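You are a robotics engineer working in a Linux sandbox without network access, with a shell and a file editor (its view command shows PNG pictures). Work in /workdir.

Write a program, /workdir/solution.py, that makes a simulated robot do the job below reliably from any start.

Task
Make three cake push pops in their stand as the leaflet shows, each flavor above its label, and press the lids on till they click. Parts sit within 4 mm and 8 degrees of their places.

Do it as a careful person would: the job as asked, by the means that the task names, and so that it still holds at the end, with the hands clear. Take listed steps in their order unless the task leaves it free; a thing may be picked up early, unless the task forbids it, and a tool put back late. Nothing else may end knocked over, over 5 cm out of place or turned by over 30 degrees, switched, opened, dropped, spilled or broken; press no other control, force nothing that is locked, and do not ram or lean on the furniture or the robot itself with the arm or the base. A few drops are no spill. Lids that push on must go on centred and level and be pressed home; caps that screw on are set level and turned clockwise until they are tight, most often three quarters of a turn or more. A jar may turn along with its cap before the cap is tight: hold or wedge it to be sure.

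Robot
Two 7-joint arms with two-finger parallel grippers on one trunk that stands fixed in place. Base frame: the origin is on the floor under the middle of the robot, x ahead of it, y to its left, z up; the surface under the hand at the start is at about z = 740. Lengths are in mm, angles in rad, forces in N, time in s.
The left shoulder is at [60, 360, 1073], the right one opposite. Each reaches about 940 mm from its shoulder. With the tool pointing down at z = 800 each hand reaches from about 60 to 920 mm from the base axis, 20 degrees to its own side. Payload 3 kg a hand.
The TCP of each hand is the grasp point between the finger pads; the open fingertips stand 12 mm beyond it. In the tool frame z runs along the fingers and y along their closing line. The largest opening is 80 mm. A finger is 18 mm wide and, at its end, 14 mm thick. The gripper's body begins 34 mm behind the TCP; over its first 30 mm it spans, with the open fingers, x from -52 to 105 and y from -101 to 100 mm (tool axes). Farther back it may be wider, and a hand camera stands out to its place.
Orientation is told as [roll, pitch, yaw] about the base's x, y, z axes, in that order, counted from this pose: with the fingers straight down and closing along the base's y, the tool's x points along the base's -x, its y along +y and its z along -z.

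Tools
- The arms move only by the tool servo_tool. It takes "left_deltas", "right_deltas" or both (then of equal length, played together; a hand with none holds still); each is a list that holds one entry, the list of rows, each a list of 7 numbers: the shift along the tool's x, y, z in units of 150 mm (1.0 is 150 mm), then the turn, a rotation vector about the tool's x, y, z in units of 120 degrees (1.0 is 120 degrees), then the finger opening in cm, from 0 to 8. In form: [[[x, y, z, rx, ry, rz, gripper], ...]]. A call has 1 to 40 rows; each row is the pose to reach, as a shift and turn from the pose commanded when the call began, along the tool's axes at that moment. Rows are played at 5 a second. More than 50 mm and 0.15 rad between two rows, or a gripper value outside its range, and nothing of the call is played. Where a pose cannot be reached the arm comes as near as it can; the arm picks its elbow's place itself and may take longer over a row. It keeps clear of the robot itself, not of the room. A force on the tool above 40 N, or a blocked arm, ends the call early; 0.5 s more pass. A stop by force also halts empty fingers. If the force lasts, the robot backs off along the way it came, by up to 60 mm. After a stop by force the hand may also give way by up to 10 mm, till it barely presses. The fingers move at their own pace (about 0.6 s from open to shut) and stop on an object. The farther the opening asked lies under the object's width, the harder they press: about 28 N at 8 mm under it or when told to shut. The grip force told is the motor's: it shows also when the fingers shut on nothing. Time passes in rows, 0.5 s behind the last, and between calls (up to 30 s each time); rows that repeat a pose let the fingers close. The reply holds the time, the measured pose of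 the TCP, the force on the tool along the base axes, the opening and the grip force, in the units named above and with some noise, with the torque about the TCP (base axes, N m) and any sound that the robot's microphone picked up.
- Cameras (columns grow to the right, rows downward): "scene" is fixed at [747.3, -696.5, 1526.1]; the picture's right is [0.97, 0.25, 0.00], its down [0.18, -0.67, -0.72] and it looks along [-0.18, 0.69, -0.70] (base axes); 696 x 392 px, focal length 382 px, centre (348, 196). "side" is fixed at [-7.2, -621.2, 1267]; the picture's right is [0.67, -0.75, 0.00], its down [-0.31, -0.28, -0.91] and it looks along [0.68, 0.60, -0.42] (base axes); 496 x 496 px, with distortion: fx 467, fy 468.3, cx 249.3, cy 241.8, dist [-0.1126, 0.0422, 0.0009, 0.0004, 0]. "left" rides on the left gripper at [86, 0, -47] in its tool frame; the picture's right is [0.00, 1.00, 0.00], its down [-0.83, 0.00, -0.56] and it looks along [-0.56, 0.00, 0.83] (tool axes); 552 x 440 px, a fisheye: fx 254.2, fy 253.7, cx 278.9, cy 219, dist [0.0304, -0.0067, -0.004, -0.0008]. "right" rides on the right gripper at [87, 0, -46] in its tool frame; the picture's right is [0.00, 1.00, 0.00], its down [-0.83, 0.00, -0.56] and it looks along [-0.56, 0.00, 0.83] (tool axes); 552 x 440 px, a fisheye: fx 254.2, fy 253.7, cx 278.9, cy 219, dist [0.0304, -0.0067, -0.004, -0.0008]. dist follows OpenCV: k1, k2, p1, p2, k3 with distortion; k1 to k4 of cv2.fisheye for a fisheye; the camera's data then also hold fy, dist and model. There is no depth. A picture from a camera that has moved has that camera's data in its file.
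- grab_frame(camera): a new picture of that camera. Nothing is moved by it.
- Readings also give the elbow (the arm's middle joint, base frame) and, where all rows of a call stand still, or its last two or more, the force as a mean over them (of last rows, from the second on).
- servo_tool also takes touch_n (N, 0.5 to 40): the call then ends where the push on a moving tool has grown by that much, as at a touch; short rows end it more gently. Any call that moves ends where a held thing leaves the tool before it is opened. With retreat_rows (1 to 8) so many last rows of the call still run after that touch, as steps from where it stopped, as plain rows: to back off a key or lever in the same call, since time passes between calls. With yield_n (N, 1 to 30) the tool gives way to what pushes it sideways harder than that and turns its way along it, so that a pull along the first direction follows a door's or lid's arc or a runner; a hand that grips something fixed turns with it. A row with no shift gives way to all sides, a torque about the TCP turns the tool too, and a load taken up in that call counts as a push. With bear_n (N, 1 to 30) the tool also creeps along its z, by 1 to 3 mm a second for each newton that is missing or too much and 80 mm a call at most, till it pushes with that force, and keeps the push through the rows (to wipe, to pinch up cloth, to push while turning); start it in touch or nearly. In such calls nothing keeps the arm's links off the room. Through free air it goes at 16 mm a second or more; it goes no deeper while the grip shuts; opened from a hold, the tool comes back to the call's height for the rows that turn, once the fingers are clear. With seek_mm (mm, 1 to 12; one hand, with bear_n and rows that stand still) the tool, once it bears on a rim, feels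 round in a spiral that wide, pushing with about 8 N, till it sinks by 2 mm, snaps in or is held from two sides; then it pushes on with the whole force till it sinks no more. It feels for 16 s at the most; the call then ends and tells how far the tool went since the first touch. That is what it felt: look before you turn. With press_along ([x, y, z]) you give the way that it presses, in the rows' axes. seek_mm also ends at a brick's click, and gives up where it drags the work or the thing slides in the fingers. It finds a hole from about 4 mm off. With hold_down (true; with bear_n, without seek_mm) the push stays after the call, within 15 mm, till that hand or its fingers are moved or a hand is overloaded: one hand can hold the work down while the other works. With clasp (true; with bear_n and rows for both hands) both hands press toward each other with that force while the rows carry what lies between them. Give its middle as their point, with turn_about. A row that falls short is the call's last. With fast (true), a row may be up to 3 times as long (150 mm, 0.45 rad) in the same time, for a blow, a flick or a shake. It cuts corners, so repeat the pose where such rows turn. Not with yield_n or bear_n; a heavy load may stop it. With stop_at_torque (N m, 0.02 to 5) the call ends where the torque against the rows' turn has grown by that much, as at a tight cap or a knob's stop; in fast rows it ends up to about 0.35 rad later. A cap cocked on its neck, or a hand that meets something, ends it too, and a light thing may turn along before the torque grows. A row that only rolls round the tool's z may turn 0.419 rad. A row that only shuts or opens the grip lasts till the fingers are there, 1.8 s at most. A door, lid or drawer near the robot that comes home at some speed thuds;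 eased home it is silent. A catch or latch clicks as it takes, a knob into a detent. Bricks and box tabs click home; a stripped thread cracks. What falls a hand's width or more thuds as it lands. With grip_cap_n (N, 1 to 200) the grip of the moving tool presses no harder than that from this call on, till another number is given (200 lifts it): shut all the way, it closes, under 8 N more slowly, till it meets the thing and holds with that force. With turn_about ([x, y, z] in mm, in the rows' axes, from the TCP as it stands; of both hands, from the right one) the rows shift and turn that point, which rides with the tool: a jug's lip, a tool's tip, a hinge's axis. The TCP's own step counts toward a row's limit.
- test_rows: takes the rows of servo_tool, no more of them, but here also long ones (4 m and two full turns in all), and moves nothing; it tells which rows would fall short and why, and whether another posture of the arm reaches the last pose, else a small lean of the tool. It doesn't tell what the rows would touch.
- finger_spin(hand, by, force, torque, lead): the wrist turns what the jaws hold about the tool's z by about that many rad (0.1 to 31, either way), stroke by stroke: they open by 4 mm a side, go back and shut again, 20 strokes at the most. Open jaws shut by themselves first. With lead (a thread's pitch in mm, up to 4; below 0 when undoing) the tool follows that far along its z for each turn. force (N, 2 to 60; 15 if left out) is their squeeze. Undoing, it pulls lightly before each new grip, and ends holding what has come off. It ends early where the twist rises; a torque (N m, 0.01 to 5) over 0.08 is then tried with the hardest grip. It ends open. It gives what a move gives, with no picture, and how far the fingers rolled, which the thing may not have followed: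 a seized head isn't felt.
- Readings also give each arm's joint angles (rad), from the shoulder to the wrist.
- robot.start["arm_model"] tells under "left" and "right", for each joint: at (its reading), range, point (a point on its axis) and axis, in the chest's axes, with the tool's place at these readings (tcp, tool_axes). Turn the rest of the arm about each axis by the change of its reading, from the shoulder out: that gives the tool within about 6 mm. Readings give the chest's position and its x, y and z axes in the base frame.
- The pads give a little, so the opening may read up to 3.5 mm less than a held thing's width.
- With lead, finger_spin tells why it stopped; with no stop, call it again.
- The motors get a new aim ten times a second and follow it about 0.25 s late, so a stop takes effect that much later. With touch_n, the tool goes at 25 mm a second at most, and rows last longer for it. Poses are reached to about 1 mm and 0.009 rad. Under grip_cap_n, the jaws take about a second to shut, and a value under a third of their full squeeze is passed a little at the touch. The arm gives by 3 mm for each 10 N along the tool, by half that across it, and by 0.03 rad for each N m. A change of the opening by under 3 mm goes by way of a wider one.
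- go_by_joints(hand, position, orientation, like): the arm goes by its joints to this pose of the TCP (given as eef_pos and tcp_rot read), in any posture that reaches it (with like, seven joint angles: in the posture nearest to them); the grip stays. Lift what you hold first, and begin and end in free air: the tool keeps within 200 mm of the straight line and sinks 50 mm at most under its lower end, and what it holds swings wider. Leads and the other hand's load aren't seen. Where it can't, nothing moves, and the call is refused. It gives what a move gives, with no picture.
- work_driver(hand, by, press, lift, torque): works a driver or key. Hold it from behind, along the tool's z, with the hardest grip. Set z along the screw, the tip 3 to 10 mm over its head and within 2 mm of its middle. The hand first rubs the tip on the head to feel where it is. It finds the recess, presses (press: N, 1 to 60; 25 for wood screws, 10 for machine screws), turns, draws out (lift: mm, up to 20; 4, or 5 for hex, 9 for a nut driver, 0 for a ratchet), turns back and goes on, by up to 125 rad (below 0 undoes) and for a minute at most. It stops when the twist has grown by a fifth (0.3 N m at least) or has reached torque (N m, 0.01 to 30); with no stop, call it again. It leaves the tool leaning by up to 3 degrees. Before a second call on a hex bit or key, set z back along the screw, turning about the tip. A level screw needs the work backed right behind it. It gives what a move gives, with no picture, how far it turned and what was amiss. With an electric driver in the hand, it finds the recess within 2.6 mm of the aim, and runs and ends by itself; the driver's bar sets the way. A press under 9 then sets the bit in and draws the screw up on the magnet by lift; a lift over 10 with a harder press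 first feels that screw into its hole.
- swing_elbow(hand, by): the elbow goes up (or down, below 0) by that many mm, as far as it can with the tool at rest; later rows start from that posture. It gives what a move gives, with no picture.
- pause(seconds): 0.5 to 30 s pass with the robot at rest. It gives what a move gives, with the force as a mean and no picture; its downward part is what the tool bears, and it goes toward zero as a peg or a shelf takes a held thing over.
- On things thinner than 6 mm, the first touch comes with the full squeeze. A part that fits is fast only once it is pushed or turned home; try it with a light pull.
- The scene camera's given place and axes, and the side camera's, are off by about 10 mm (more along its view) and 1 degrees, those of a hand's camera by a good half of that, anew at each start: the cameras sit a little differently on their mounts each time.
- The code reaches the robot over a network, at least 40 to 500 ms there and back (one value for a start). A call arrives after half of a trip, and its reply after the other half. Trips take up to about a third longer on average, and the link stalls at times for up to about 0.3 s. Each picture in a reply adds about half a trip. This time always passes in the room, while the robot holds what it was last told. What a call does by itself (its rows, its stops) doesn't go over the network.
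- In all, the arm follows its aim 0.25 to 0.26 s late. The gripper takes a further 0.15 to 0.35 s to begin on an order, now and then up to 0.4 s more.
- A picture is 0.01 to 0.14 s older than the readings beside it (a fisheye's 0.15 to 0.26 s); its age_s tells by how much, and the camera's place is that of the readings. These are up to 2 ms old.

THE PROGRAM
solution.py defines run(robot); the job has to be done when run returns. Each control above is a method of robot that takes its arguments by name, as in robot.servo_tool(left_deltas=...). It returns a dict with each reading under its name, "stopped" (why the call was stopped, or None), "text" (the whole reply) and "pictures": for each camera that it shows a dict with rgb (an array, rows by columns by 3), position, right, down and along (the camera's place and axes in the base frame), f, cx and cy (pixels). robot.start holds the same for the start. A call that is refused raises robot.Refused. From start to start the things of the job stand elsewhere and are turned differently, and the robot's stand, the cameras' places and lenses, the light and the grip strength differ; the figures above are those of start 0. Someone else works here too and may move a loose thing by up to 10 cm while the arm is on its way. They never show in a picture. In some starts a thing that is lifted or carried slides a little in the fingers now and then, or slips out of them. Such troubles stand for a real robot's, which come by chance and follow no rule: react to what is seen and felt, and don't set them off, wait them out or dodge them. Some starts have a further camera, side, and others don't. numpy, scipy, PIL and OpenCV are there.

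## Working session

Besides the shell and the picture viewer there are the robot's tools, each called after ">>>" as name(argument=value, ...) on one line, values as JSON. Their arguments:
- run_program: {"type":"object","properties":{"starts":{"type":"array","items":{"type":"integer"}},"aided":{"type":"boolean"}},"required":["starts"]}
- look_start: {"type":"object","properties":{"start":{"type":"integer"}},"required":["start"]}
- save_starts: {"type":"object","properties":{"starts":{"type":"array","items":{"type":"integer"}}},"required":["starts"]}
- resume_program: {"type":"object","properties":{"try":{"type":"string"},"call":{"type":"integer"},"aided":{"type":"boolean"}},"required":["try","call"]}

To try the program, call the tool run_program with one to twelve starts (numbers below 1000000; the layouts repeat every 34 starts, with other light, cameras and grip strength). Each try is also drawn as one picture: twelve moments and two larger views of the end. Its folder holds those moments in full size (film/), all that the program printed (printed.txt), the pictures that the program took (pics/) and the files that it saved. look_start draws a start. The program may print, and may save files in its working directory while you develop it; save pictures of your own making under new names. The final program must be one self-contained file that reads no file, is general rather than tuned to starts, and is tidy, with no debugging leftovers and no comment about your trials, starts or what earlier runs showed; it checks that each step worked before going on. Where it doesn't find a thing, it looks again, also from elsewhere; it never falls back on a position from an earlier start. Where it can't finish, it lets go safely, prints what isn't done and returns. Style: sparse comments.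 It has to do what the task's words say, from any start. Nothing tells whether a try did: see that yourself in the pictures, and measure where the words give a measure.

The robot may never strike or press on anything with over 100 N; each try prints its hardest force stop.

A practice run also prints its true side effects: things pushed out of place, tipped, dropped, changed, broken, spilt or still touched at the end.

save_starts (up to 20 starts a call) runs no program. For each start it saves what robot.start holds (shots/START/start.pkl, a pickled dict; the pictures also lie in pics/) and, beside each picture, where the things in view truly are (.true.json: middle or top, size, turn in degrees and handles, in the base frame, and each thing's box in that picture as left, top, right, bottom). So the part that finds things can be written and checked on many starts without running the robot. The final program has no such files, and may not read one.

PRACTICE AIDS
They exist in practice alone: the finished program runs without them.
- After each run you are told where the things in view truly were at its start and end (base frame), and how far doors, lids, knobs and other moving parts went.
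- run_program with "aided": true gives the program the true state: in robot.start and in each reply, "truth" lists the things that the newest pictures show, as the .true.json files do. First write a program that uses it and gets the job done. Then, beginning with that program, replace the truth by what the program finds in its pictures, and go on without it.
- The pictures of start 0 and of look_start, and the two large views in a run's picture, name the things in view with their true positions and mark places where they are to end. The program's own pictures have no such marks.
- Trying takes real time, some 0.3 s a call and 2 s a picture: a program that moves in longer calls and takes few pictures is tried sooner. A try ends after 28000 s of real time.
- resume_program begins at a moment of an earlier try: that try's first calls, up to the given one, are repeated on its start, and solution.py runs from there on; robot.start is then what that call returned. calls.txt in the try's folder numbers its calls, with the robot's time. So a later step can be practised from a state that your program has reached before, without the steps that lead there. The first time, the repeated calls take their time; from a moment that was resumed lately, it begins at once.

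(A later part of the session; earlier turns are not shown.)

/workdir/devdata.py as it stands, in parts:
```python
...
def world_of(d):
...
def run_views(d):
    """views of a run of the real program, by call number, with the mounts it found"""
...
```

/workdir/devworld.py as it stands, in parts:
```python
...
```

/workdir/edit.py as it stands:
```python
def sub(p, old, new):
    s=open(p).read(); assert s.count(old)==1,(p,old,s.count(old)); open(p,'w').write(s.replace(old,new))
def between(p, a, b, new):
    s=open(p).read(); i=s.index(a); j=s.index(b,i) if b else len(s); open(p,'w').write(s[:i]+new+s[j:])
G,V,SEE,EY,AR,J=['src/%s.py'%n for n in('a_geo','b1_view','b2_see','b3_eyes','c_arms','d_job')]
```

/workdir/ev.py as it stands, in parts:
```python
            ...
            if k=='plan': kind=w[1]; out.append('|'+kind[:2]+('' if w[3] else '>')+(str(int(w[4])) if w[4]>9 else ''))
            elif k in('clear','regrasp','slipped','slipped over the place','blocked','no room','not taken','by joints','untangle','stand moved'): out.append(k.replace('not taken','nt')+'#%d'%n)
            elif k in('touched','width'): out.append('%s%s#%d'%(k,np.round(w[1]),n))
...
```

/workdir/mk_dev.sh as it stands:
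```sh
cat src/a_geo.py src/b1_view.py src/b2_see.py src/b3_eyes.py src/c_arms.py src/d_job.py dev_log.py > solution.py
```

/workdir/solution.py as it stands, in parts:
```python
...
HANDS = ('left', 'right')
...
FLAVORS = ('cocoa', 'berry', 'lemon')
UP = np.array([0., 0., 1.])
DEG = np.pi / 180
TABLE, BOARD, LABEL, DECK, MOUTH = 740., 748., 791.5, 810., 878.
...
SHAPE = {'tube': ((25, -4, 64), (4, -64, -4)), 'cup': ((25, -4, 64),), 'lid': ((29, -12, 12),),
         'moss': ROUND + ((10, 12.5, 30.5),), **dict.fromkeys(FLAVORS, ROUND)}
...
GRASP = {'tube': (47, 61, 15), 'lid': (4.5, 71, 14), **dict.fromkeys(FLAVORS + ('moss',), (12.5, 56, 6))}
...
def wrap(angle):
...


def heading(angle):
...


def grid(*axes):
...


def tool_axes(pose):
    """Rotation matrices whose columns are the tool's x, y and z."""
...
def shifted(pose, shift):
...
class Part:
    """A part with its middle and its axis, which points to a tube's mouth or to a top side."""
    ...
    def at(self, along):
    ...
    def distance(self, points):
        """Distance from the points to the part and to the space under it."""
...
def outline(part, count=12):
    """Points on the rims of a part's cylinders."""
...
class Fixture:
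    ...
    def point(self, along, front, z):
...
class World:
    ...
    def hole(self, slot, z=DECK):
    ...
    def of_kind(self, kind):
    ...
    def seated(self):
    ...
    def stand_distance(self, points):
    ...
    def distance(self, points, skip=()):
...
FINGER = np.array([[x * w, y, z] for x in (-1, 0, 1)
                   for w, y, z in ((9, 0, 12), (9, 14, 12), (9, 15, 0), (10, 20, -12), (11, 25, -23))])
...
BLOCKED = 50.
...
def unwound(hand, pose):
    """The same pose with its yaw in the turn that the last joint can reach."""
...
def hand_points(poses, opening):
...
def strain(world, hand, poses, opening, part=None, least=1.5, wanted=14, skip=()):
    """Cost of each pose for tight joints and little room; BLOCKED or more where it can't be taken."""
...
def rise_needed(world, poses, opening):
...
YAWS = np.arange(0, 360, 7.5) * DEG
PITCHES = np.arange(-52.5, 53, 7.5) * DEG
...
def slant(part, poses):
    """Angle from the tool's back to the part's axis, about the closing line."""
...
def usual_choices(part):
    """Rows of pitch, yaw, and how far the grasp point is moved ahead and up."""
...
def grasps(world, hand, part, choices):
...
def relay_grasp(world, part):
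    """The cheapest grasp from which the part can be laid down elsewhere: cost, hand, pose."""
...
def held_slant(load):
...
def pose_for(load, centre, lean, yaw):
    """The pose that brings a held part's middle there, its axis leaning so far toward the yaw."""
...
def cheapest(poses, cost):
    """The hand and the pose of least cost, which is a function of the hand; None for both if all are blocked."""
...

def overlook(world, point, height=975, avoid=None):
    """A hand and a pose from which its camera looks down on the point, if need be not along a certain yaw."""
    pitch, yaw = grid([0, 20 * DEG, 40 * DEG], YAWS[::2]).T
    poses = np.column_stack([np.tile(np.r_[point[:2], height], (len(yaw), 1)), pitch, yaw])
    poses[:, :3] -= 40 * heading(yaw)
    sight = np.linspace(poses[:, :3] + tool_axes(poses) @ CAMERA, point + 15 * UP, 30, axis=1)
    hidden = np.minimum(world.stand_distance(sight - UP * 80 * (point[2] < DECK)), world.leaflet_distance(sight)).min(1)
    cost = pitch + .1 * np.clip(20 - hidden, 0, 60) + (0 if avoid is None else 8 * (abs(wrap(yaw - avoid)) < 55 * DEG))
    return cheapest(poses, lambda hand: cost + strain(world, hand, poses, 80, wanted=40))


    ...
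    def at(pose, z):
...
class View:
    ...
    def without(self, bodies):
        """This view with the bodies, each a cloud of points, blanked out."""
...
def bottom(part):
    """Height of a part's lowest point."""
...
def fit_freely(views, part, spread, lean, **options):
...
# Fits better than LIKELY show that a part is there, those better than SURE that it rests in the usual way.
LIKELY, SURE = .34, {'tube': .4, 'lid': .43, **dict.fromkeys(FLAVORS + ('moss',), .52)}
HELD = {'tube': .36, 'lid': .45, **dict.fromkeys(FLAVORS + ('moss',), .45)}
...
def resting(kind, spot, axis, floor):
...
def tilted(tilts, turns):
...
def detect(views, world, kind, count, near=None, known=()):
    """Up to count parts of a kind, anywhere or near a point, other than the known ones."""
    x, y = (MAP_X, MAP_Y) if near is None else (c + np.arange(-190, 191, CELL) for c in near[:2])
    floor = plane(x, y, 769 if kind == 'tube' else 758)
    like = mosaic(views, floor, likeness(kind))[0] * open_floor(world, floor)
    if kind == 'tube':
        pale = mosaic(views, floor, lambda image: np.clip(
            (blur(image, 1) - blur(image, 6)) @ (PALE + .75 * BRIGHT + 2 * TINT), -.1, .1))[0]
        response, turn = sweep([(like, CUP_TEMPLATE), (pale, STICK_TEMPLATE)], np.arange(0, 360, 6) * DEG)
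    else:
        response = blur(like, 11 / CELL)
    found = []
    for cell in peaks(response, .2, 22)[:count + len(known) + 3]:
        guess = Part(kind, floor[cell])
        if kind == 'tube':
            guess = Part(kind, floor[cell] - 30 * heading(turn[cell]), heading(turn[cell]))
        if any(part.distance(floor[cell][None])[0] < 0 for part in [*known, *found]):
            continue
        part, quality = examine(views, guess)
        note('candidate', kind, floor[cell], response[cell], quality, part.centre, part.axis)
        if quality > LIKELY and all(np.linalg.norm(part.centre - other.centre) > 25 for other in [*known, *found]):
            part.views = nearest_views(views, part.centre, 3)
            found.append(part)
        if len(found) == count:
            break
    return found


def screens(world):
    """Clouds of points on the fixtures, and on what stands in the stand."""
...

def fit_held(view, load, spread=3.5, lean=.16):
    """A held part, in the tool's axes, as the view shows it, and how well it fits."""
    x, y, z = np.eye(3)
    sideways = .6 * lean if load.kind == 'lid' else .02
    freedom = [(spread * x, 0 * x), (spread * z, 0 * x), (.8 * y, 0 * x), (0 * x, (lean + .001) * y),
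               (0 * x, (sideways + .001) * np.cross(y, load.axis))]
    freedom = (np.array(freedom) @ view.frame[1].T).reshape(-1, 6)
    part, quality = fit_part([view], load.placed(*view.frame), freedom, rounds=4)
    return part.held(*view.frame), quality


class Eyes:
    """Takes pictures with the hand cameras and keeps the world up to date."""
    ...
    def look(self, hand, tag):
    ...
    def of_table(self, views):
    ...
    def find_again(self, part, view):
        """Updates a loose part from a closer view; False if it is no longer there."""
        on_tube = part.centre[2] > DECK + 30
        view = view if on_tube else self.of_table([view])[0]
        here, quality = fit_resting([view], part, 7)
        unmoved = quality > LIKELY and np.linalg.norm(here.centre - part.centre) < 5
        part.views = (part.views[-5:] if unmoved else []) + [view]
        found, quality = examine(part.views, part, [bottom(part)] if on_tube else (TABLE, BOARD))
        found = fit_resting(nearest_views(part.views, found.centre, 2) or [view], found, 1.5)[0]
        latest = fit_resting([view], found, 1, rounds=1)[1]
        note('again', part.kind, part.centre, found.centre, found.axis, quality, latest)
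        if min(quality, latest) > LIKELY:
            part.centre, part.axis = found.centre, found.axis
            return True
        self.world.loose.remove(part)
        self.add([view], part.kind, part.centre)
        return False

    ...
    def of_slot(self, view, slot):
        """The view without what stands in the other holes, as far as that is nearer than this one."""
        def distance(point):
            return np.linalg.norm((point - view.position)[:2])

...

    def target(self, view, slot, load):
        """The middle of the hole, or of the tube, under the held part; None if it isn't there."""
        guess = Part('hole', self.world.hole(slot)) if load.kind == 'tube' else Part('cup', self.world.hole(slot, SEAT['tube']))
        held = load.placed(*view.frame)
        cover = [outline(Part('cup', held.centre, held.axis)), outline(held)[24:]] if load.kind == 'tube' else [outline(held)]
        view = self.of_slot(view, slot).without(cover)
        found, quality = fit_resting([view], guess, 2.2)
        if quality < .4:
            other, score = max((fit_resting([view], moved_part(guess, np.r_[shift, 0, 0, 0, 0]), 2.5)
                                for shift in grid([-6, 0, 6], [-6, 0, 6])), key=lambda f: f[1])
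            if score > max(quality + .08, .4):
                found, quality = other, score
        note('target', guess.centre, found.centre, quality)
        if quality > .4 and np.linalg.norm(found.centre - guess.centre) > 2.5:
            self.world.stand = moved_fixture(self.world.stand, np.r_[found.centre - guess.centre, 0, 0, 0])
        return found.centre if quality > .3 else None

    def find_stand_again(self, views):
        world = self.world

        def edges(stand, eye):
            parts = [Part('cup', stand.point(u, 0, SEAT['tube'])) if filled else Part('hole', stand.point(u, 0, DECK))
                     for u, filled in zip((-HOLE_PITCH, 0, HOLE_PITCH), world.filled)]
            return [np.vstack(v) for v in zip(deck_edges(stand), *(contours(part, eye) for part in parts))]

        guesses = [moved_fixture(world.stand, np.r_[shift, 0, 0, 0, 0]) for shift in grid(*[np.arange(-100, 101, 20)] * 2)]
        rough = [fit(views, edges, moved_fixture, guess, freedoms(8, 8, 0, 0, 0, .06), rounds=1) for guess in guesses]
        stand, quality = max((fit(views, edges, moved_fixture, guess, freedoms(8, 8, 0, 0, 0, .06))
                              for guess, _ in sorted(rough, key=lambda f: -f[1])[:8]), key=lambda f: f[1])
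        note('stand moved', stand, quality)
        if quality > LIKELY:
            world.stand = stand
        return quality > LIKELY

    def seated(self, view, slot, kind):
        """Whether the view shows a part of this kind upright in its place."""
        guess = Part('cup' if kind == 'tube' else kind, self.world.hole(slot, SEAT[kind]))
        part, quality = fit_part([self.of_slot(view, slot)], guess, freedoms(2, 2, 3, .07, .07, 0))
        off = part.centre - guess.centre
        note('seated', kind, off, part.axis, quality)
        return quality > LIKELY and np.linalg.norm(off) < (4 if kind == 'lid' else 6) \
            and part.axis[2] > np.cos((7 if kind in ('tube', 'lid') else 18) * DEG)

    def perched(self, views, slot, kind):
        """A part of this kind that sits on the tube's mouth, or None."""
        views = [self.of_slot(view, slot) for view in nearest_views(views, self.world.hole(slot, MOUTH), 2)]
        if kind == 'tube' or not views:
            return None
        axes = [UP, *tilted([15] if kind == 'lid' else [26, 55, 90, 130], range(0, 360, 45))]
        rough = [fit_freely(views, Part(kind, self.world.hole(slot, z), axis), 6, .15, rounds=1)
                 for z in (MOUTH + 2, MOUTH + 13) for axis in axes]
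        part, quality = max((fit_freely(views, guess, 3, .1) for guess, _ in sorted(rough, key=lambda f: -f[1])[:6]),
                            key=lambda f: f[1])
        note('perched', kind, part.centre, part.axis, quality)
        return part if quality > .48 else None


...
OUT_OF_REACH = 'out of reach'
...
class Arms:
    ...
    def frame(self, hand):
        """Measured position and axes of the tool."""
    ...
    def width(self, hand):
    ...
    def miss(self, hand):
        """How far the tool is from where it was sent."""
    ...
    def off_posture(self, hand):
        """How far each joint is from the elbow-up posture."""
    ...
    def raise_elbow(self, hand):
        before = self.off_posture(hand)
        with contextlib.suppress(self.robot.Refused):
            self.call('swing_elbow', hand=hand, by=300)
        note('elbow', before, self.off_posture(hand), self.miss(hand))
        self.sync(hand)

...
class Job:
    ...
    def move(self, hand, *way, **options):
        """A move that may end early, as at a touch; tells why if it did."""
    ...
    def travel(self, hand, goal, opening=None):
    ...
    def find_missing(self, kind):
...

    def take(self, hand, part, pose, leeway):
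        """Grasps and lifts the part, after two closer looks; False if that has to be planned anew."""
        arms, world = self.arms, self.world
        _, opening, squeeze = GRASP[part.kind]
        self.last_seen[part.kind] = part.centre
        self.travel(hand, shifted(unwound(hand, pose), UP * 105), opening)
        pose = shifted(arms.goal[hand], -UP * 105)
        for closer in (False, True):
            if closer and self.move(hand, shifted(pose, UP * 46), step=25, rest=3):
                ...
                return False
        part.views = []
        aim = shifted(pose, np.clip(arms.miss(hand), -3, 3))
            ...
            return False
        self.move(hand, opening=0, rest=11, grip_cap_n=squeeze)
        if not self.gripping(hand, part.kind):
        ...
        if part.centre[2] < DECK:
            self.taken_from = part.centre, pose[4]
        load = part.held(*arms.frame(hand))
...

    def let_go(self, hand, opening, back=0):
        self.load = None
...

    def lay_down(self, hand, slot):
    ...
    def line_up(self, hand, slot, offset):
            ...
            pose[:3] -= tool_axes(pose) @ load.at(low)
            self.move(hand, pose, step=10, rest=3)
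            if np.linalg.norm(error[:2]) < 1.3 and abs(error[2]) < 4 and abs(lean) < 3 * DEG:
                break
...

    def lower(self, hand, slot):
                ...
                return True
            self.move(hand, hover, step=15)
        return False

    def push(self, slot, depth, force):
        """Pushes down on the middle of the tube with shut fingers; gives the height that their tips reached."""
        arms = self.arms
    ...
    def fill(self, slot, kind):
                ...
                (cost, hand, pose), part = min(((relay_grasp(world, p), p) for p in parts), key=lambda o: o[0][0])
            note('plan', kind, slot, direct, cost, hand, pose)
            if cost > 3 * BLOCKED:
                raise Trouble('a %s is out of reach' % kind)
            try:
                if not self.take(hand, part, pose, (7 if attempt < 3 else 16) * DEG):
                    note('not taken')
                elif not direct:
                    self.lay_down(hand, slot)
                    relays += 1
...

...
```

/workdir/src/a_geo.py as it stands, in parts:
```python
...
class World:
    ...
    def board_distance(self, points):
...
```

```bash
cd /workdir && cat > e1.py <<'E'
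exec(open('edit.py').read())
sub(G,'''def overlook(world, point''','''def pulling_grasp(world, part):
    """A hand and a pose, askew if need be, for drawing out a part that lies shut in."""
    pitch, yaw, shallow = grid(PITCHES, part.azimuth + YAWS, [0, 6, 12, 18]).T
    poses = np.column_stack([np.tile(part.at(np.mean(SHAPE[part.kind][0][1:])), (len(yaw), 1)), pitch, yaw])
    poses[:, :3] -= shallow[:, None] * tool_axes(poses)[..., 2]
    poses[:, 2] += np.minimum(rise_needed(world, poses, 80), 3)
    tight = part.distance(hand_points(poses, 80)[:, :2 * len(FINGER)]).min(1) < 2
    cost = BLOCKED * tight + .2 * shallow + 4 * np.sin(2 * (yaw - part.azimuth)) ** 2
    return cheapest(poses, lambda hand: cost + strain(world, hand, poses, 80, part))


def open_pose(world, hand, pose):
    """The pose moved sideways to a near spot that has room all round."""
    spots = world.bare
    poses = np.column_stack([spots[:, :2], np.tile(pose[2:], (len(spots), 1))])
    cost = .01 * np.linalg.norm(poses - pose, axis=1) + .1 * np.clip(125 - world.distance(spots + UP * 15), 0, None) \\
        + .05 * np.clip(140 - world.stand_distance(spots), 0, None)
    return poses[np.argmin(cost + strain(world, hand, shifted(poses, UP * 10), 80))]


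def overlook(world, point''')

sub(EY,"""LIKELY, SURE = .34, {'tube': .4, 'lid': .43, **dict.fromkeys(FLAVORS + ('moss',), .52)}""",
"""LIKELY = {'tube': .34, 'lid': .34, 'moss': .41, **dict.fromkeys(FLAVORS, .36)}
SURE = {'tube': .4, 'lid': .43, **dict.fromkeys(FLAVORS + ('moss',), .52)}""")
sub(EY,"if quality > LIKELY and all(","if quality > LIKELY[kind] and all(")
sub(EY,"unmoved = quality > LIKELY and","unmoved = quality > LIKELY[part.kind] and")
sub(EY,"if min(quality, latest) > LIKELY:","if min(quality, latest) > LIKELY[part.kind]:")
sub(EY,"""        if quality > LIKELY:
            world.stand = stand
        return quality > LIKELY
""","""        if quality > LIKELY['tube']:
            world.stand = stand
        return world.stand is stand
""")
sub(EY,"return quality > LIKELY and np","return quality > LIKELY[kind] and np")
sub(EY,"""def fit_held(""","""def before(view, bodies, point, margin=0):
    \"\"\"The view without those of the bodies that stand nearer to the camera than the point.\"\"\"
    reach = np.linalg.norm((point - view.position)[:2]) - margin
    return view.without([body for body in bodies if np.linalg.norm((body.mean(0) - view.position)[:2]) < reach])


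def fit_held(""")
sub(EY,"view = view if on_tube else self.of_table([view])[0]","view = view if on_tube else before(view, screens(self.world), part.centre, -15)")
between(EY,"        def distance(point):\n            return np.linalg.norm((point - view.position)","\n    def target(","""        bodies = [outline(Part('cup' if part.kind == 'tube' else 'lid', part.centre))
                  for part in self.world.seated() if part.kind in ('tube', 'lid')]
        return before(view, bodies, self.world.hole(slot), 20)
""")
between(EY,"        axes = [UP, *tilted([15]","        part, quality = max((fit_freely(views, guess, 3","""        mouth = self.world.hole(slot, MOUTH)
        guesses = [Part(kind, mouth + UP * rise, axis) for rise in (2, 13)
                   for axis in [UP, *tilted([15] if kind == 'lid' else [26, 55, 90, 130], range(0, 360, 45))]]
        guesses += [Part(kind, mouth + UP * 12 + 14 * heading(turn)) for turn in YAWS[::6]]
        rough = [fit_freely(views, guess, 6, .15, rounds=1) for guess in guesses]
""")
sub(EY,"return part if quality > .48 else None","return part if quality > .44 else None")

sub(AR,"""        before = self.off_posture(hand)
""","")
sub(AR,"""        note('elbow', before, self.off_posture(hand), self.miss(hand))
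""","""        note('elbow', self.off_posture(hand), self.off_posture(hand), self.miss(hand))
""")

between(J,"    def take(self","        self.move(hand, opening=0, rest=11, grip_cap_n=squeeze)",'''    def approach(self, hand, part, pose, opening, leeway):
        """Brings the open fingers round the part, after two closer looks; False if that has to be planned anew."""
        arms, world = self.arms, self.world
        self.last_seen[part.kind] = part.centre
        self.travel(hand, shifted(unwound(hand, pose), UP * 105), opening)
        pose = shifted(arms.goal[hand], -UP * 105)
        for closer in (False, True):
            if closer and self.move(hand, shifted(pose, UP * 46), step=25, rest=3):
                return False
            was = Part(part.kind, part.centre, part.axis)
            if not self.eyes.find_again(part, self.eyes.look(hand, 'pick')):
                return False
            turned = abs(part.axis @ was.axis) if part.kind in FLAVORS else part.axis @ was.axis
            if np.linalg.norm(part.centre - was.centre) > 15 or turned < np.cos(leeway):
                return False
            along = (pose[:3] - was.centre) @ was.axis
            pose = shifted(pose, part.at(along * np.sign(part.axis @ was.axis)) - was.at(along))
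            if part.lying:
                pose[4] += wrap(2 * (part.azimuth - was.azimuth)) / 2
            pose[2] += min(rise_needed(world, pose[None], opening)[0], 3)
            if strain(world, hand, pose[None], opening, part, least=1)[0] > 3 * BLOCKED:
                note('no room')
                return False
        part.views = []
        aim = shifted(pose, np.clip(arms.miss(hand), -3, 3))
        self.move(hand, shifted(aim, UP * 40), aim, step=12, touch_n=4)
        if arms.frame(hand)[0][2] > pose[2] + 5:
            note('touched', arms.frame(hand)[0] - pose[:3])
            self.move(hand, shifted(arms.goal[hand], UP * 60))
            return False
        return True

    def take(self, hand, part, pose, leeway):
        """Grasps and lifts the part; False if that has to be planned anew."""
        arms, world = self.arms, self.world
        _, opening, squeeze = GRASP[part.kind]
        if not self.approach(hand, part, pose, opening, leeway):
            return False
''')
sub(J,"self.taken_from = part.centre, pose[4]","self.taken_from = part.centre, arms.goal[hand][4]")
sub(J,'''    def let_go(self''','''    def pull_out(self, hand, part, pose):
        """Takes a part that lies shut in into the open, just as it lies."""
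        arms, world = self.arms, self.world
        if not self.approach(hand, part, pose, 80, 12 * DEG):
            return
        self.move(hand, opening=0, rest=14, grip_cap_n=GRASP[part.kind][2])
        if arms.width(hand) > 15:
            world.loose.remove(part)
            pose = shifted(arms.goal[hand], UP * (TABLE - bottom(part)))
            goal = open_pose(world, hand, pose)
            goal[2] += rise_needed(world, goal[None], 80)[0]
            part.centre = part.centre + goal[:3] - arms.goal[hand][:3]
            self.move(hand, shifted(arms.goal[hand], UP * 60), step=15)
            self.travel(hand, shifted(goal, UP * 50))
            self.move(hand, np.r_[goal[:3], arms.goal[hand][3:]], step=5, touch_n=2)
            world.loose.append(part)
        self.let_go(hand, 80)

    def let_go(self''')
sub(J,"""            self.move(hand, pose, step=10, rest=3)
""","""            if self.move(hand, pose, step=10, rest=3, touch_n=6) not in (False, OUT_OF_REACH):
                self.move(hand, shifted(arms.goal[hand], UP * 25))
                return False
""")
sub(J,"""            self.move(hand, hover, step=15)
        return False
""","""            self.move(hand, hover, step=15)
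            if kind != 'tube' and short > 20:
                break
        return False
""")
sub(J,"""            note('plan', kind, slot, direct, cost, hand, pose)
            if cost > 3 * BLOCKED:
""","""            note('plan', kind, slot, direct, cost, hand, pose)
            puller, askew = pulling_grasp(world, part) if cost > BLOCKED / 2 and part.lying and not direct else (None, None)
            if puller:
                note('pull out', puller, askew)
                self.pull_out(puller, part, askew)
                continue
            if cost > 3 * BLOCKED:
""")
E
python e1.py && sed -i "s/'untangle','stand moved')/'untangle','stand moved','pull out')/" ev.py && cat > dev_awk.py <<'E'


RNG = np.random.default_rng()
def stage(job, kind, lean, near, part=None):
    world, arms = job.world, job.arms
    for _ in range(3):
        job.find_missing(kind)
        best = (np.inf,)
        for p in [part] if part in world.loose else world.of_kind(kind):
            for hand in HANDS:
                poses, cost = grasps(world, hand, p, usual_choices(p))
                cost = cost + 60 * np.clip(abs(lean - abs(slant(p, poses))) - 40 * DEG, 0, None)
                best = min(best, (cost.min(), hand, p, poses[cost.argmin()]), key=lambda b: b[0])
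        _, hand, p, pose = best
        if job.take(hand, p, pose, .3): break
    else: return
    load = job.load; s = np.sign(held_slant(load)) or 1
    want = held_slant(load) + np.clip(s * lean - held_slant(load), -52 * DEG, 52 * DEG)
    opts = []
    for k in range(400):
        side = RNG.choice([-1, 1])
        spot = world.stand.point(RNG.uniform(-100, 100), side * RNG.uniform(70, 100), 770) if near else world.bare[RNG.integers(len(world.bare))] + UP * 28
        yaw = world.stand.angle + RNG.choice([0, np.pi]) + RNG.uniform(-.3, .3) if near else RNG.uniform(0, 7)
        if min(q.distance(spot[None] + 0)[0] for q in world.loose) < (70 if kind == 'tube' else 45) or (not near and world.distance(spot[None])[0] < 110): continue
        for dz in range(0, 80, 6):
            pose = pose_for(load, spot + UP * dz, want, yaw)
            c = strain(world, hand, pose[None], 80)[0]
            if c < 12: opts.append((dz + c, pose, spot)); break
    if not opts:
        note('drop', kind, np.zeros(3)); job.lay_down(hand, 1); return
    _, pose, spot = min(opts[:12], key=lambda o: o[0])
    job.travel(hand, shifted(pose, UP * 40)); job.move(hand, np.r_[pose[:3], arms.goal[hand][3:]], step=8, touch_n=4)
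    note('drop', kind, pose[:3])
    job.let_go(hand, 80); job.last_seen[kind] = spot
    job.find_missing(kind)
    return world.of_kind(kind)[-1]
def awkward(job):
    for kind in [RNG.choice(['tube', 'moss']), RNG.choice(FLAVORS), 'lid']:
        kind = str(kind)
        try:
            if kind == 'lid' and RNG.random() < .5:
                stage(job, kind, 180 * DEG, False, stage(job, kind, 110 * DEG, False))
            else: stage(job, kind, (90 if kind in FLAVORS + ('tube',) else 110) * DEG, True)
        except Slipped: job.let_go(job.active, 80)
Job.clear_the_way = awkward
E
sh mk_dev.sh && cat dev_awk.py >> solution.py && python -c "import solution" && python - <<'E'
exec(open('/workdir/devdata.py').read())
get,L=run_views('runs/020_start32'); w=world_of('runs/020_start32'); w.filled=[['tube','cocoa'],['tube','berry'],['tube','lemon','moss']]; E=Eyes(None,w)
def note(*a): print(a)
t=time.time(); E.perched([get(261),get(266)],1,'moss'); print(time.time()-t)
w.loose=[]
for kind,lean in (('tube',90),('berry',90),('moss',129),('lid',121)):
  for v in (66,80,110):
    for az in (0,.6):
        p=resting(kind,w.stand.point(20,v+25*az*(kind=='tube'),0),np.sin(lean*DEG)*heading(w.stand.angle+az)+np.cos(lean*DEG)*UP,TABLE); w.loose=[p]
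        t=time.time(); c=relay_grasp(w,p)[0]; t1=time.time(); h,pose=pulling_grasp(w,p); t2=time.time(); w.loose=[]
        print(kind,v,az,'%.0f'%c,h,None if h is None else (np.degrees(pose[3]).round(),np.degrees(wrap(pose[4]-p.azimuth)).round(),(pose[:3]-p.centre).round(),open_pose(w,h,pose)[:2]-pose[:2]),'%.1f %.1f %.1f'%(t1-t,t2-t1,time.time()-t2))
E
```

```text
('perched', 'moss', array([688.11, -25.4 , 889.33]), array([-0.01, -0.01,  1.  ]), np.float64(0.6476824283405278))
7.475222826004028Traceback (most recent call last):
  File "<stdin>", line 11, in <module>
  File "src/a_geo.py", line 439, in open_pose
    cost = .01 * np.linalg.norm(poses - pose, axis=1) + .1 * np.clip(125 - world.distance(spots + UP * 15), 0, None) \
                                                                           ~~~~~~~~~~~~~~^^^^^^^^^^^^^^^^^
  File "src/a_geo.py", line 171, in distance
    low, high = points.reshape(-1, 3).min(0), points.reshape(-1, 3).max(0)
                ~~~~~~~~~~~~~~~~~~~~~~~~~^^^
    return umr_minimum(a, axis, None, out, keepdims, initial, where)
ValueError: zero-size array to reduction operation minimum which has no identity
```

```bash
cd /workdir && OMP_NUM_THREADS=1 python - <<'E'
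exec(open('/workdir/devdata.py').read())
w=world_of('runs/020_start32'); w.filled=[['tube','cocoa'],['tube','berry'],['tube','lemon','moss']]
sp=grid(np.arange(430,850,14),np.arange(-450,600,14),[TABLE]); w.bare=sp[w.board_distance(sp)>42]; print(len(w.bare))
w.loose=[]
for kind,lean in (('tube',90),('berry',90),('moss',129),('lid',121)):
  for v in (66,80,110):
    for az in (0,.6):
        p=resting(kind,w.stand.point(20,v+25*az*(kind=='tube'),0),np.sin(lean*DEG)*heading(w.stand.angle+az)+np.cos(lean*DEG)*UP,TABLE); w.loose=[p]
        t=time.time(); c=relay_grasp(w,p)[0]; t1=time.time(); h,pose=pulling_grasp(w,p); t2=time.time(); w.loose=[]
        print(kind,v,az,'%.0f'%c,h,None if h is None else (np.degrees(pose[3]).round().item(),np.degrees(wrap(pose[4]-p.azimuth)).round().item(),(pose[:3]-p.centre).round().tolist(),(open_pose(w,h,pose)[:2]-pose[:2]).round().tolist()),'%.1f %.1f %.1f'%(t1-t,t2-t1,time.time()-t2))
E
```

```text
1360
tube 66 0 196 left (53.0, -83.0, [-16.0, -31.0, 11.0], [-100.0, -33.0]) 2.8 1.8 0.2
tube 66 0.6 180 right (53.0, -142.0, [6.0, -22.0, 7.0], [-108.0, 14.0]) 2.6 1.8 0.2
tube 80 0 177 left (53.0, -75.0, [-11.0, -32.0, 7.0], [-91.0, -5.0]) 2.8 1.9 0.2
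tube 80 0.6 172 left (53.0, -90.0, [3.0, -33.0, 11.0], [-91.0, 37.0]) 2.5 1.9 0.3
tube 110 0 166 right (7.0, 90.0, [0.0, -30.0, 18.0], [-73.0, 33.0]) 2.8 1.8 0.2
tube 110 0.6 7 right (45.0, -172.0, [13.0, -23.0, 4.0], [-70.0, -3.0]) 2.3 1.8 0.2
berry 66 0 199 right (45.0, -90.0, [0.0, 0.0, 0.0], [-117.0, 48.0]) 2.6 1.6 0.2
berry 66 0.6 180 left (53.0, -112.0, [-9.0, -1.0, 7.0], [-107.0, -34.0]) 2.2 1.7 0.2
berry 80 0 182 right (45.0, -97.0, [0.0, 0.0, 0.0], [-103.0, 19.0]) 2.4 1.6 0.2
berry 80 0.6 17 left (53.0, -105.0, [0.0, 0.0, 0.0], [-103.0, 5.0]) 2.2 1.5 0.2
berry 110 0 180 left (7.0, 90.0, [0.0, 0.0, 0.0], [-73.0, 3.0]) 2.5 1.8 0.3
berry 110 0.6 4 left (53.0, -90.0, [0.0, 0.0, 0.0], [-73.0, 17.0]) 0.0 1.7 0.3
moss 66 0 205 right (45.0, -90.0, [0.0, 0.0, 0.0], [-117.0, 34.0]) 2.7 1.9 0.2
moss 66 0.6 191 left (53.0, -112.0, [-9.0, -1.0, 7.0], [-107.0, -34.0]) 2.5 1.8 0.3
moss 80 0 189 right (45.0, -97.0, [0.0, 0.0, 0.0], [-103.0, 19.0]) 2.7 1.8 0.2
moss 80 0.6 183 left (53.0, -105.0, [0.0, 0.0, 0.0], [-103.0, 5.0]) 2.5 1.7 0.2
moss 110 0 188 left (7.0, 90.0, [0.0, 0.0, 0.0], [-73.0, 3.0]) 2.7 1.7 0.3
moss 110 0.6 25 left (53.0, -90.0, [0.0, 0.0, 0.0], [-73.0, 17.0]) 2.5 1.7 0.3
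lid 66 0 211 right (45.0, -90.0, [0.0, 0.0, 0.0], [-117.0, 34.0]) 2.5 1.6 0.2
lid 66 0.6 198 left (53.0, -112.0, [-9.0, -1.0, 7.0], [-107.0, -34.0]) 2.3 1.6 0.2
lid 80 0 195 right (45.0, -97.0, [0.0, 0.0, 0.0], [-103.0, 19.0]) 2.5 1.6 0.2
lid 80 0.6 188 left (53.0, -105.0, [0.0, 0.0, 0.0], [-103.0, 5.0]) 2.4 1.6 0.2
lid 110 0 183 right (7.0, 90.0, [0.0, 0.0, 0.0], [-73.0, 17.0]) 2.5 1.8 0.2
lid 110 0.6 25 left (53.0, -90.0, [0.0, 0.0, 0.0], [-73.0, 17.0]) 2.3 1.6 0.3
```

>>> run_program(starts=[0,4,9,14,21,26], aided=true)

```text
start 0: the program ran to its end; ended at 1780 s after 506 calls; force stops 0; side effects: none; picture: runs/021_start0/film.png
truly, at the start (base frame, mm): push pop stand middle [583.0, 126.0, 775.0], turned -13.0 degrees; push pop tube middle [621.0, 335.0, 773.0], turned -64.0 degrees; push pop tube middle [585.0, 409.0, 773.0], turned -64.0 degrees; push pop tube middle [547.0, 486.0, 773.0], turned -64.0 degrees; cocoa sponge round middle [496.0, -75.0, 752.0], turned 77.0 degrees; berry sponge round middle [687.0, -2.0, 752.0], turned -84.0 degrees; lemon sponge round middle [480.0, -154.0, 752.0], turned -150.0 degrees; moss sponge round middle [851.0, -208.0, 761.0], turned 16.0 degrees; moss sponge round middle [945.0, -268.0, 761.0], turned -108.0 degrees; moss sponge round middle [680.0, -88.0, 769.0], turned 32.0 degrees; push pop lid middle [595.0, -346.0, 752.0], turned -133.0 degrees; push pop lid middle [588.0, 0.0, 752.0], turned -45.0 degrees; push pop lid middle [669.0, -242.0, 760.0], turned 128.0 degrees; marble tube board middle [589.0, 413.0, 748.0], turned -64.0 degrees; marble sponge board middle [668.0, -180.0, 744.0], turned -90.0 degrees
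truly, at the end (base frame, mm): push pop stand middle [583.0, 125.0, 775.0], turned -13.0 degrees; push pop tube middle [584.0, 125.0, 814.0], turned -170.0 degrees; push pop tube middle [501.0, 145.0, 814.0], turned -169.0 degrees; push pop tube middle [666.0, 105.0, 814.0], turned 172.0 degrees; cocoa sponge round middle [500.0, 145.0, 826.0], turned 79.0 degrees; berry sponge round middle [584.0, 125.0, 826.0], turned -9.0 degrees; lemon sponge round middle [665.0, 104.0, 826.0], turned -148.0 degrees; moss sponge round middle [664.0, 104.0, 860.0], turned 15.0 degrees; moss sponge round middle [583.0, 124.0, 860.0], turned 62.0 degrees; moss sponge round middle [501.0, 147.0, 860.0], turned -122.0 degrees; push pop lid middle [584.0, 125.0, 882.0], turned -138.0 degrees; push pop lid middle [666.0, 105.0, 882.0], turned -59.0 degrees; push pop lid middle [431.0, -203.0, 752.0], turned -9.0 degrees; marble tube board middle [589.0, 413.0, 748.0], turned -64.0 degrees
Stopped: no lid could be seated
Not done: push pop 1 lacks its lid

start 4: the program ran to its end; ended at 1528 s after 461 calls; force stops 0; side effects: none; picture: runs/021_start4/film.png
truly, at the start (base frame, mm): push pop stand middle [549.0, 236.0, 775.0], turned -166.0 degrees; push pop tube middle [740.0, 405.0, 773.0], turned -75.0 degrees; push pop tube middle [718.0, 484.0, 773.0], turned -75.0 degrees; push pop tube middle [696.0, 567.0, 773.0], turned -75.0 degrees; cocoa sponge round middle [772.0, -16.0, 758.0], turned -98.0 degrees; berry sponge round middle [543.0, 48.0, 759.0], turned -60.0 degrees; lemon sponge round middle [519.0, -178.0, 760.0], turned -56.0 degrees; moss sponge round middle [809.0, -171.0, 761.0], turned -102.0 degrees; moss sponge round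 middle [908.0, -153.0, 761.0], turned -123.0 degrees; moss sponge round middle [605.0, 121.0, 761.0], turned 105.0 degrees; push pop lid middle [751.0, 229.0, 752.0], turned -107.0 degrees; push pop lid middle [623.0, -94.0, 760.0], turned 73.0 degrees; push pop lid middle [624.0, -239.0, 752.0], turned -56.0 degrees; marble sponge board middle [633.0, -87.0, 744.0], turned -97.0 degrees
truly, at the end (base frame, mm): push pop stand middle [549.0, 236.0, 775.0], turned -166.0 degrees; push pop tube middle [548.0, 236.0, 814.0], turned -145.0 degrees; push pop tube middle [467.0, 215.0, 814.0], turned -146.0 degrees; push pop tube middle [631.0, 257.0, 814.0], turned -169.0 degrees; cocoa sponge round middle [632.0, 257.0, 826.0], turned -25.0 degrees; berry sponge round middle [546.0, 235.0, 826.0], turned -61.0 degrees; lemon sponge round middle [469.0, 215.0, 826.0], turned 101.0 degrees; moss sponge round middle [549.0, 235.0, 860.0], turned -104.0 degrees; moss sponge round middle [467.0, 215.0, 860.0], turned 33.0 degrees; moss sponge round middle [631.0, 257.0, 860.0], turned 103.0 degrees; push pop lid middle [631.0, 257.0, 882.0], turned -108.0 degrees; push pop lid middle [548.0, 236.0, 882.0], turned 70.0 degrees; push pop lid middle [432.0, -210.0, 752.0], turned -112.0 degrees
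Stopped: no lid could be seated
Not done: push pop 3 lacks its lid

start 9: the program ran to its end; ended at 1617 s after 487 calls; force stops 0; side effects: none; picture: runs/021_start9/film.png
truly, at the start (base frame, mm): push pop stand middle [578.0, 6.0, 775.0], turned 169.0 degrees; push pop tube middle [626.0, 279.0, 773.0], turned -117.0 degrees; push pop tube middle [663.0, 352.0, 773.0], turned -117.0 degrees; push pop tube middle [702.0, 429.0, 773.0], turned -117.0 degrees; cocoa sponge round middle [837.0, -43.0, 752.0], turned 98.0 degrees; berry sponge round middle [694.0, 126.0, 752.0], turned -106.0 degrees; lemon sponge round middle [555.0, -408.0, 752.0], turned 80.0 degrees; moss sponge round middle [776.0, -346.0, 769.0], turned -40.0 degrees; moss sponge round middle [473.0, -152.0, 761.0], turned -43.0 degrees; moss sponge round middle [726.0, -420.0, 761.0], turned -140.0 degrees; push pop lid middle [591.0, -255.0, 758.0], turned -4.0 degrees; push pop lid middle [783.0, 144.0, 752.0], turned -10.0 degrees; push pop lid middle [888.0, -307.0, 752.0], turned -100.0 degrees; marble tube board middle [670.0, 352.0, 748.0], turned -117.0 degrees; marble sponge board middle [718.0, -230.0, 744.0], turned -90.0 degrees
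truly, at the end (base frame, mm): push pop stand middle [578.0, 6.0, 775.0], turned 169.0 degrees; push pop tube middle [661.0, -11.0, 814.0], turned -177.0 degrees; push pop tube middle [577.0, 6.0, 814.0], turned -178.0 degrees; push pop tube middle [496.0, 22.0, 814.0], turned 171.0 degrees; cocoa sponge round middle [660.0, -10.0, 826.0], turned -167.0 degrees; berry sponge round middle [578.0, 6.0, 826.0], turned -102.0 degrees; lemon sponge round middle [496.0, 22.0, 826.0], turned 83.0 degrees; moss sponge round middle [495.0, 23.0, 860.0], turned 120.0 degrees; moss sponge round middle [578.0, 7.0, 860.0], turned -40.0 degrees; moss sponge round middle [661.0, -9.0, 860.0], turned -145.0 degrees; push pop lid middle [432.0, -209.0, 752.0], turned 29.0 degrees; push pop lid middle [661.0, -11.0, 882.0], turned -8.0 degrees; push pop lid middle [577.0, 6.0, 882.0], turned -149.0 degrees
Stopped: no lid could be seated
Not done: push pop 1 lacks its lid

start 14: the program ran to its end; ended at 1486 s after 447 calls; force stops 0; side effects: none; picture: runs/021_start14/film.png
truly, at the start (base frame, mm): push pop stand middle [556.0, 235.0, 775.0], turned 180.0 degrees; push pop tube middle [596.0, 439.0, 773.0], turned -124.0 degrees; push pop tube middle [642.0, 507.0, 773.0], turned -124.0 degrees; push pop tube middle [691.0, 578.0, 773.0], turned -124.0 degrees; cocoa sponge round middle [390.0, 44.0, 752.0], turned -39.0 degrees; berry sponge round middle [777.0, 142.0, 752.0], turned 131.0 degrees; lemon sponge round middle [654.0, 6.0, 760.0], turned 91.0 degrees; moss sponge round middle [616.0, -63.0, 769.0], turned -7.0 degrees; moss sponge round middle [852.0, -134.0, 761.0], turned -165.0 degrees; moss sponge round middle [488.0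, -179.0, 761.0], turned 154.0 degrees; push pop lid middle [746.0, -80.0, 760.0], turned -90.0 degrees; push pop lid middle [680.0, 109.0, 752.0], turned 109.0 degrees; push pop lid middle [518.0, -257.0, 752.0], turned -173.0 degrees; marble sponge board middle [668.0, -80.0, 744.0], turned -90.0 degrees; marble tube board middle [648.0, 505.0, 748.0], turned -124.0 degrees
truly, at the end (base frame, mm): push pop stand middle [556.0, 235.0, 775.0], turned 180.0 degrees; push pop tube middle [640.0, 234.0, 814.0], turned -159.0 degrees; push pop tube middle [556.0, 235.0, 814.0], turned -168.0 degrees; push pop tube middle [471.0, 235.0, 814.0], turned -178.0 degrees; cocoa sponge round middle [640.0, 234.0, 826.0], turned -40.0 degrees; berry sponge round middle [556.0, 233.0, 826.0], turned 63.0 degrees; lemon sponge round middle [472.0, 234.0, 826.0], turned 93.0 degrees; moss sponge round middle [640.0, 235.0, 860.0], turned 85.0 degrees; moss sponge round middle [471.0, 234.0, 860.0], turned -3.0 degrees; moss sponge round middle [557.0, 235.0, 860.0], turned 153.0 degrees; push pop lid middle [556.0, 235.0, 882.0], turned -91.0 degrees; push pop lid middle [640.0, 234.0, 882.0], turned 110.0 degrees; push pop lid middle [386.0, 56.0, 752.0], turned 161.0 degrees; marble tube board middle [648.0, 505.0, 748.0], turned -124.0 degrees
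Stopped: no lid could be seated
Not done: push pop 3 lacks its lid

start 21: the program ran to its end; ended at 1784 s after 516 calls; force stops 0; side effects: none; picture: runs/021_start21/film.png
truly, at the start (base frame, mm): push pop stand middle [633.0, 131.0, 775.0], turned -89.0 degrees; push pop tube middle [566.0, 373.0, 773.0], turned -112.0 degrees; push pop tube middle [596.0, 449.0, 773.0], turned -112.0 degrees; push pop tube middle [628.0, 529.0, 773.0], turned -112.0 degrees; cocoa sponge round middle [538.0, 106.0, 752.0], turned -2.0 degrees; berry sponge round middle [777.0, -337.0, 752.0], turned 53.0 degrees; lemon sponge round middle [748.0, 76.0, 752.0], turned -131.0 degrees; moss sponge round middle [482.0, -105.0, 761.0], turned 144.0 degrees; moss sponge round middle [609.0, -355.0, 761.0], turned -104.0 degrees; moss sponge round middle [658.0, -59.0, 769.0], turned -15.0 degrees; push pop lid middle [783.0, -203.0, 760.0], turned 114.0 degrees; push pop lid middle [599.0, -170.0, 760.0], turned -180.0 degrees; push pop lid middle [539.0, -257.0, 756.0], turned 44.0 degrees; marble tube board middle [603.0, 449.0, 748.0], turned -112.0 degrees; marble sponge board middle [668.0, -130.0, 744.0], turned -90.0 degrees
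truly, at the end (base frame, mm): push pop stand middle [633.0, 131.0, 775.0], turned -89.0 degrees; push pop tube middle [632.0, 217.0, 814.0], turned -159.0 degrees; push pop tube middle [635.0, 46.0, 814.0], turned -170.0 degrees; push pop tube middle [633.0, 131.0, 814.0], turned 141.0 degrees; cocoa sponge round middle [633.0, 217.0, 826.0], turned 28.0 degrees; berry sponge round middle [631.0, 130.0, 826.0], turned 12.0 degrees; lemon sponge round middle [634.0, 45.0, 826.0], turned -130.0 degrees; moss sponge round middle [635.0, 46.0, 860.0], turned 145.0 degrees; moss sponge round middle [632.0, 131.0, 860.0], turned -124.0 degrees; push pop lid middle [635.0, 46.0, 882.0], turned 74.0 degrees; push pop lid middle [633.0, 131.0, 882.0], turned 136.0 degrees; push pop lid middle [431.0, 97.0, 752.0], turned -56.0 degrees; marble tube board middle [603.0, 449.0, 748.0], turned -112.0 degrees
Stopped: no lid could be seated
Not done: push pop 1 lacks its lid

start 26: the program ran to its end; ended at 1809 s after 540 calls; force stops 0; side effects: none; picture: runs/021_start26/film.png
truly, at the start (base frame, mm): push pop stand middle [726.0, 89.0, 775.0], turned -90.0 degrees; push pop tube middle [712.0, 331.0, 773.0], turned -82.0 degrees; push pop tube middle [701.0, 412.0, 773.0], turned -82.0 degrees; push pop tube middle [689.0, 498.0, 773.0], turned -82.0 degrees; cocoa sponge round middle [891.0, -253.0, 752.0], turned -49.0 degrees; berry sponge round middle [516.0, -343.0, 752.0], turned 12.0 degrees; lemon sponge round middle [516.0, -151.0, 752.0], turned 60.0 degrees; moss sponge round middle [814.0, 53.0, 761.0], turned 47.0 degrees; moss sponge round middle [595.0, 160.0, 761.0], turned 104.0 degrees; moss sponge round middle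 [509.0, -262.0, 761.0], turned 135.0 degrees; push pop lid middle [653.0, -96.0, 760.0], turned -139.0 degrees; push pop lid middle [773.0, -98.0, 760.0], turned 180.0 degrees; push pop lid middle [793.0, -294.0, 760.0], turned -111.0 degrees; marble sponge board middle [718.0, -180.0, 744.0], turned -90.0 degrees
truly, at the end (base frame, mm): push pop stand middle [725.0, 89.0, 775.0], turned -90.0 degrees; push pop tube middle [726.0, 3.0, 814.0], turned 13.0 degrees; push pop tube middle [725.0, 88.0, 814.0], turned -160.0 degrees; push pop tube middle [726.0, 173.0, 814.0], turned -62.0 degrees; cocoa sponge round middle [725.0, 174.0, 826.0], turned -125.0 degrees; berry sponge round middle [725.0, 89.0, 826.0], turned -176.0 degrees; lemon sponge round middle [724.0, 1.0, 826.0], turned 89.0 degrees; moss sponge round middle [726.0, 173.0, 860.0], turned -146.0 degrees; moss sponge round middle [724.0, 3.0, 860.0], turned 163.0 degrees; moss sponge round middle [724.0, 89.0, 860.0], turned 135.0 degrees; push pop lid middle [725.0, 88.0, 882.0], turned -101.0 degrees; push pop lid middle [528.0, 196.0, 752.0], turned 126.0 degrees; push pop lid middle [726.0, 3.0, 882.0], turned -144.0 degrees
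Stopped: no lid could be seated
Not done: push pop 1 lacks its lid
```

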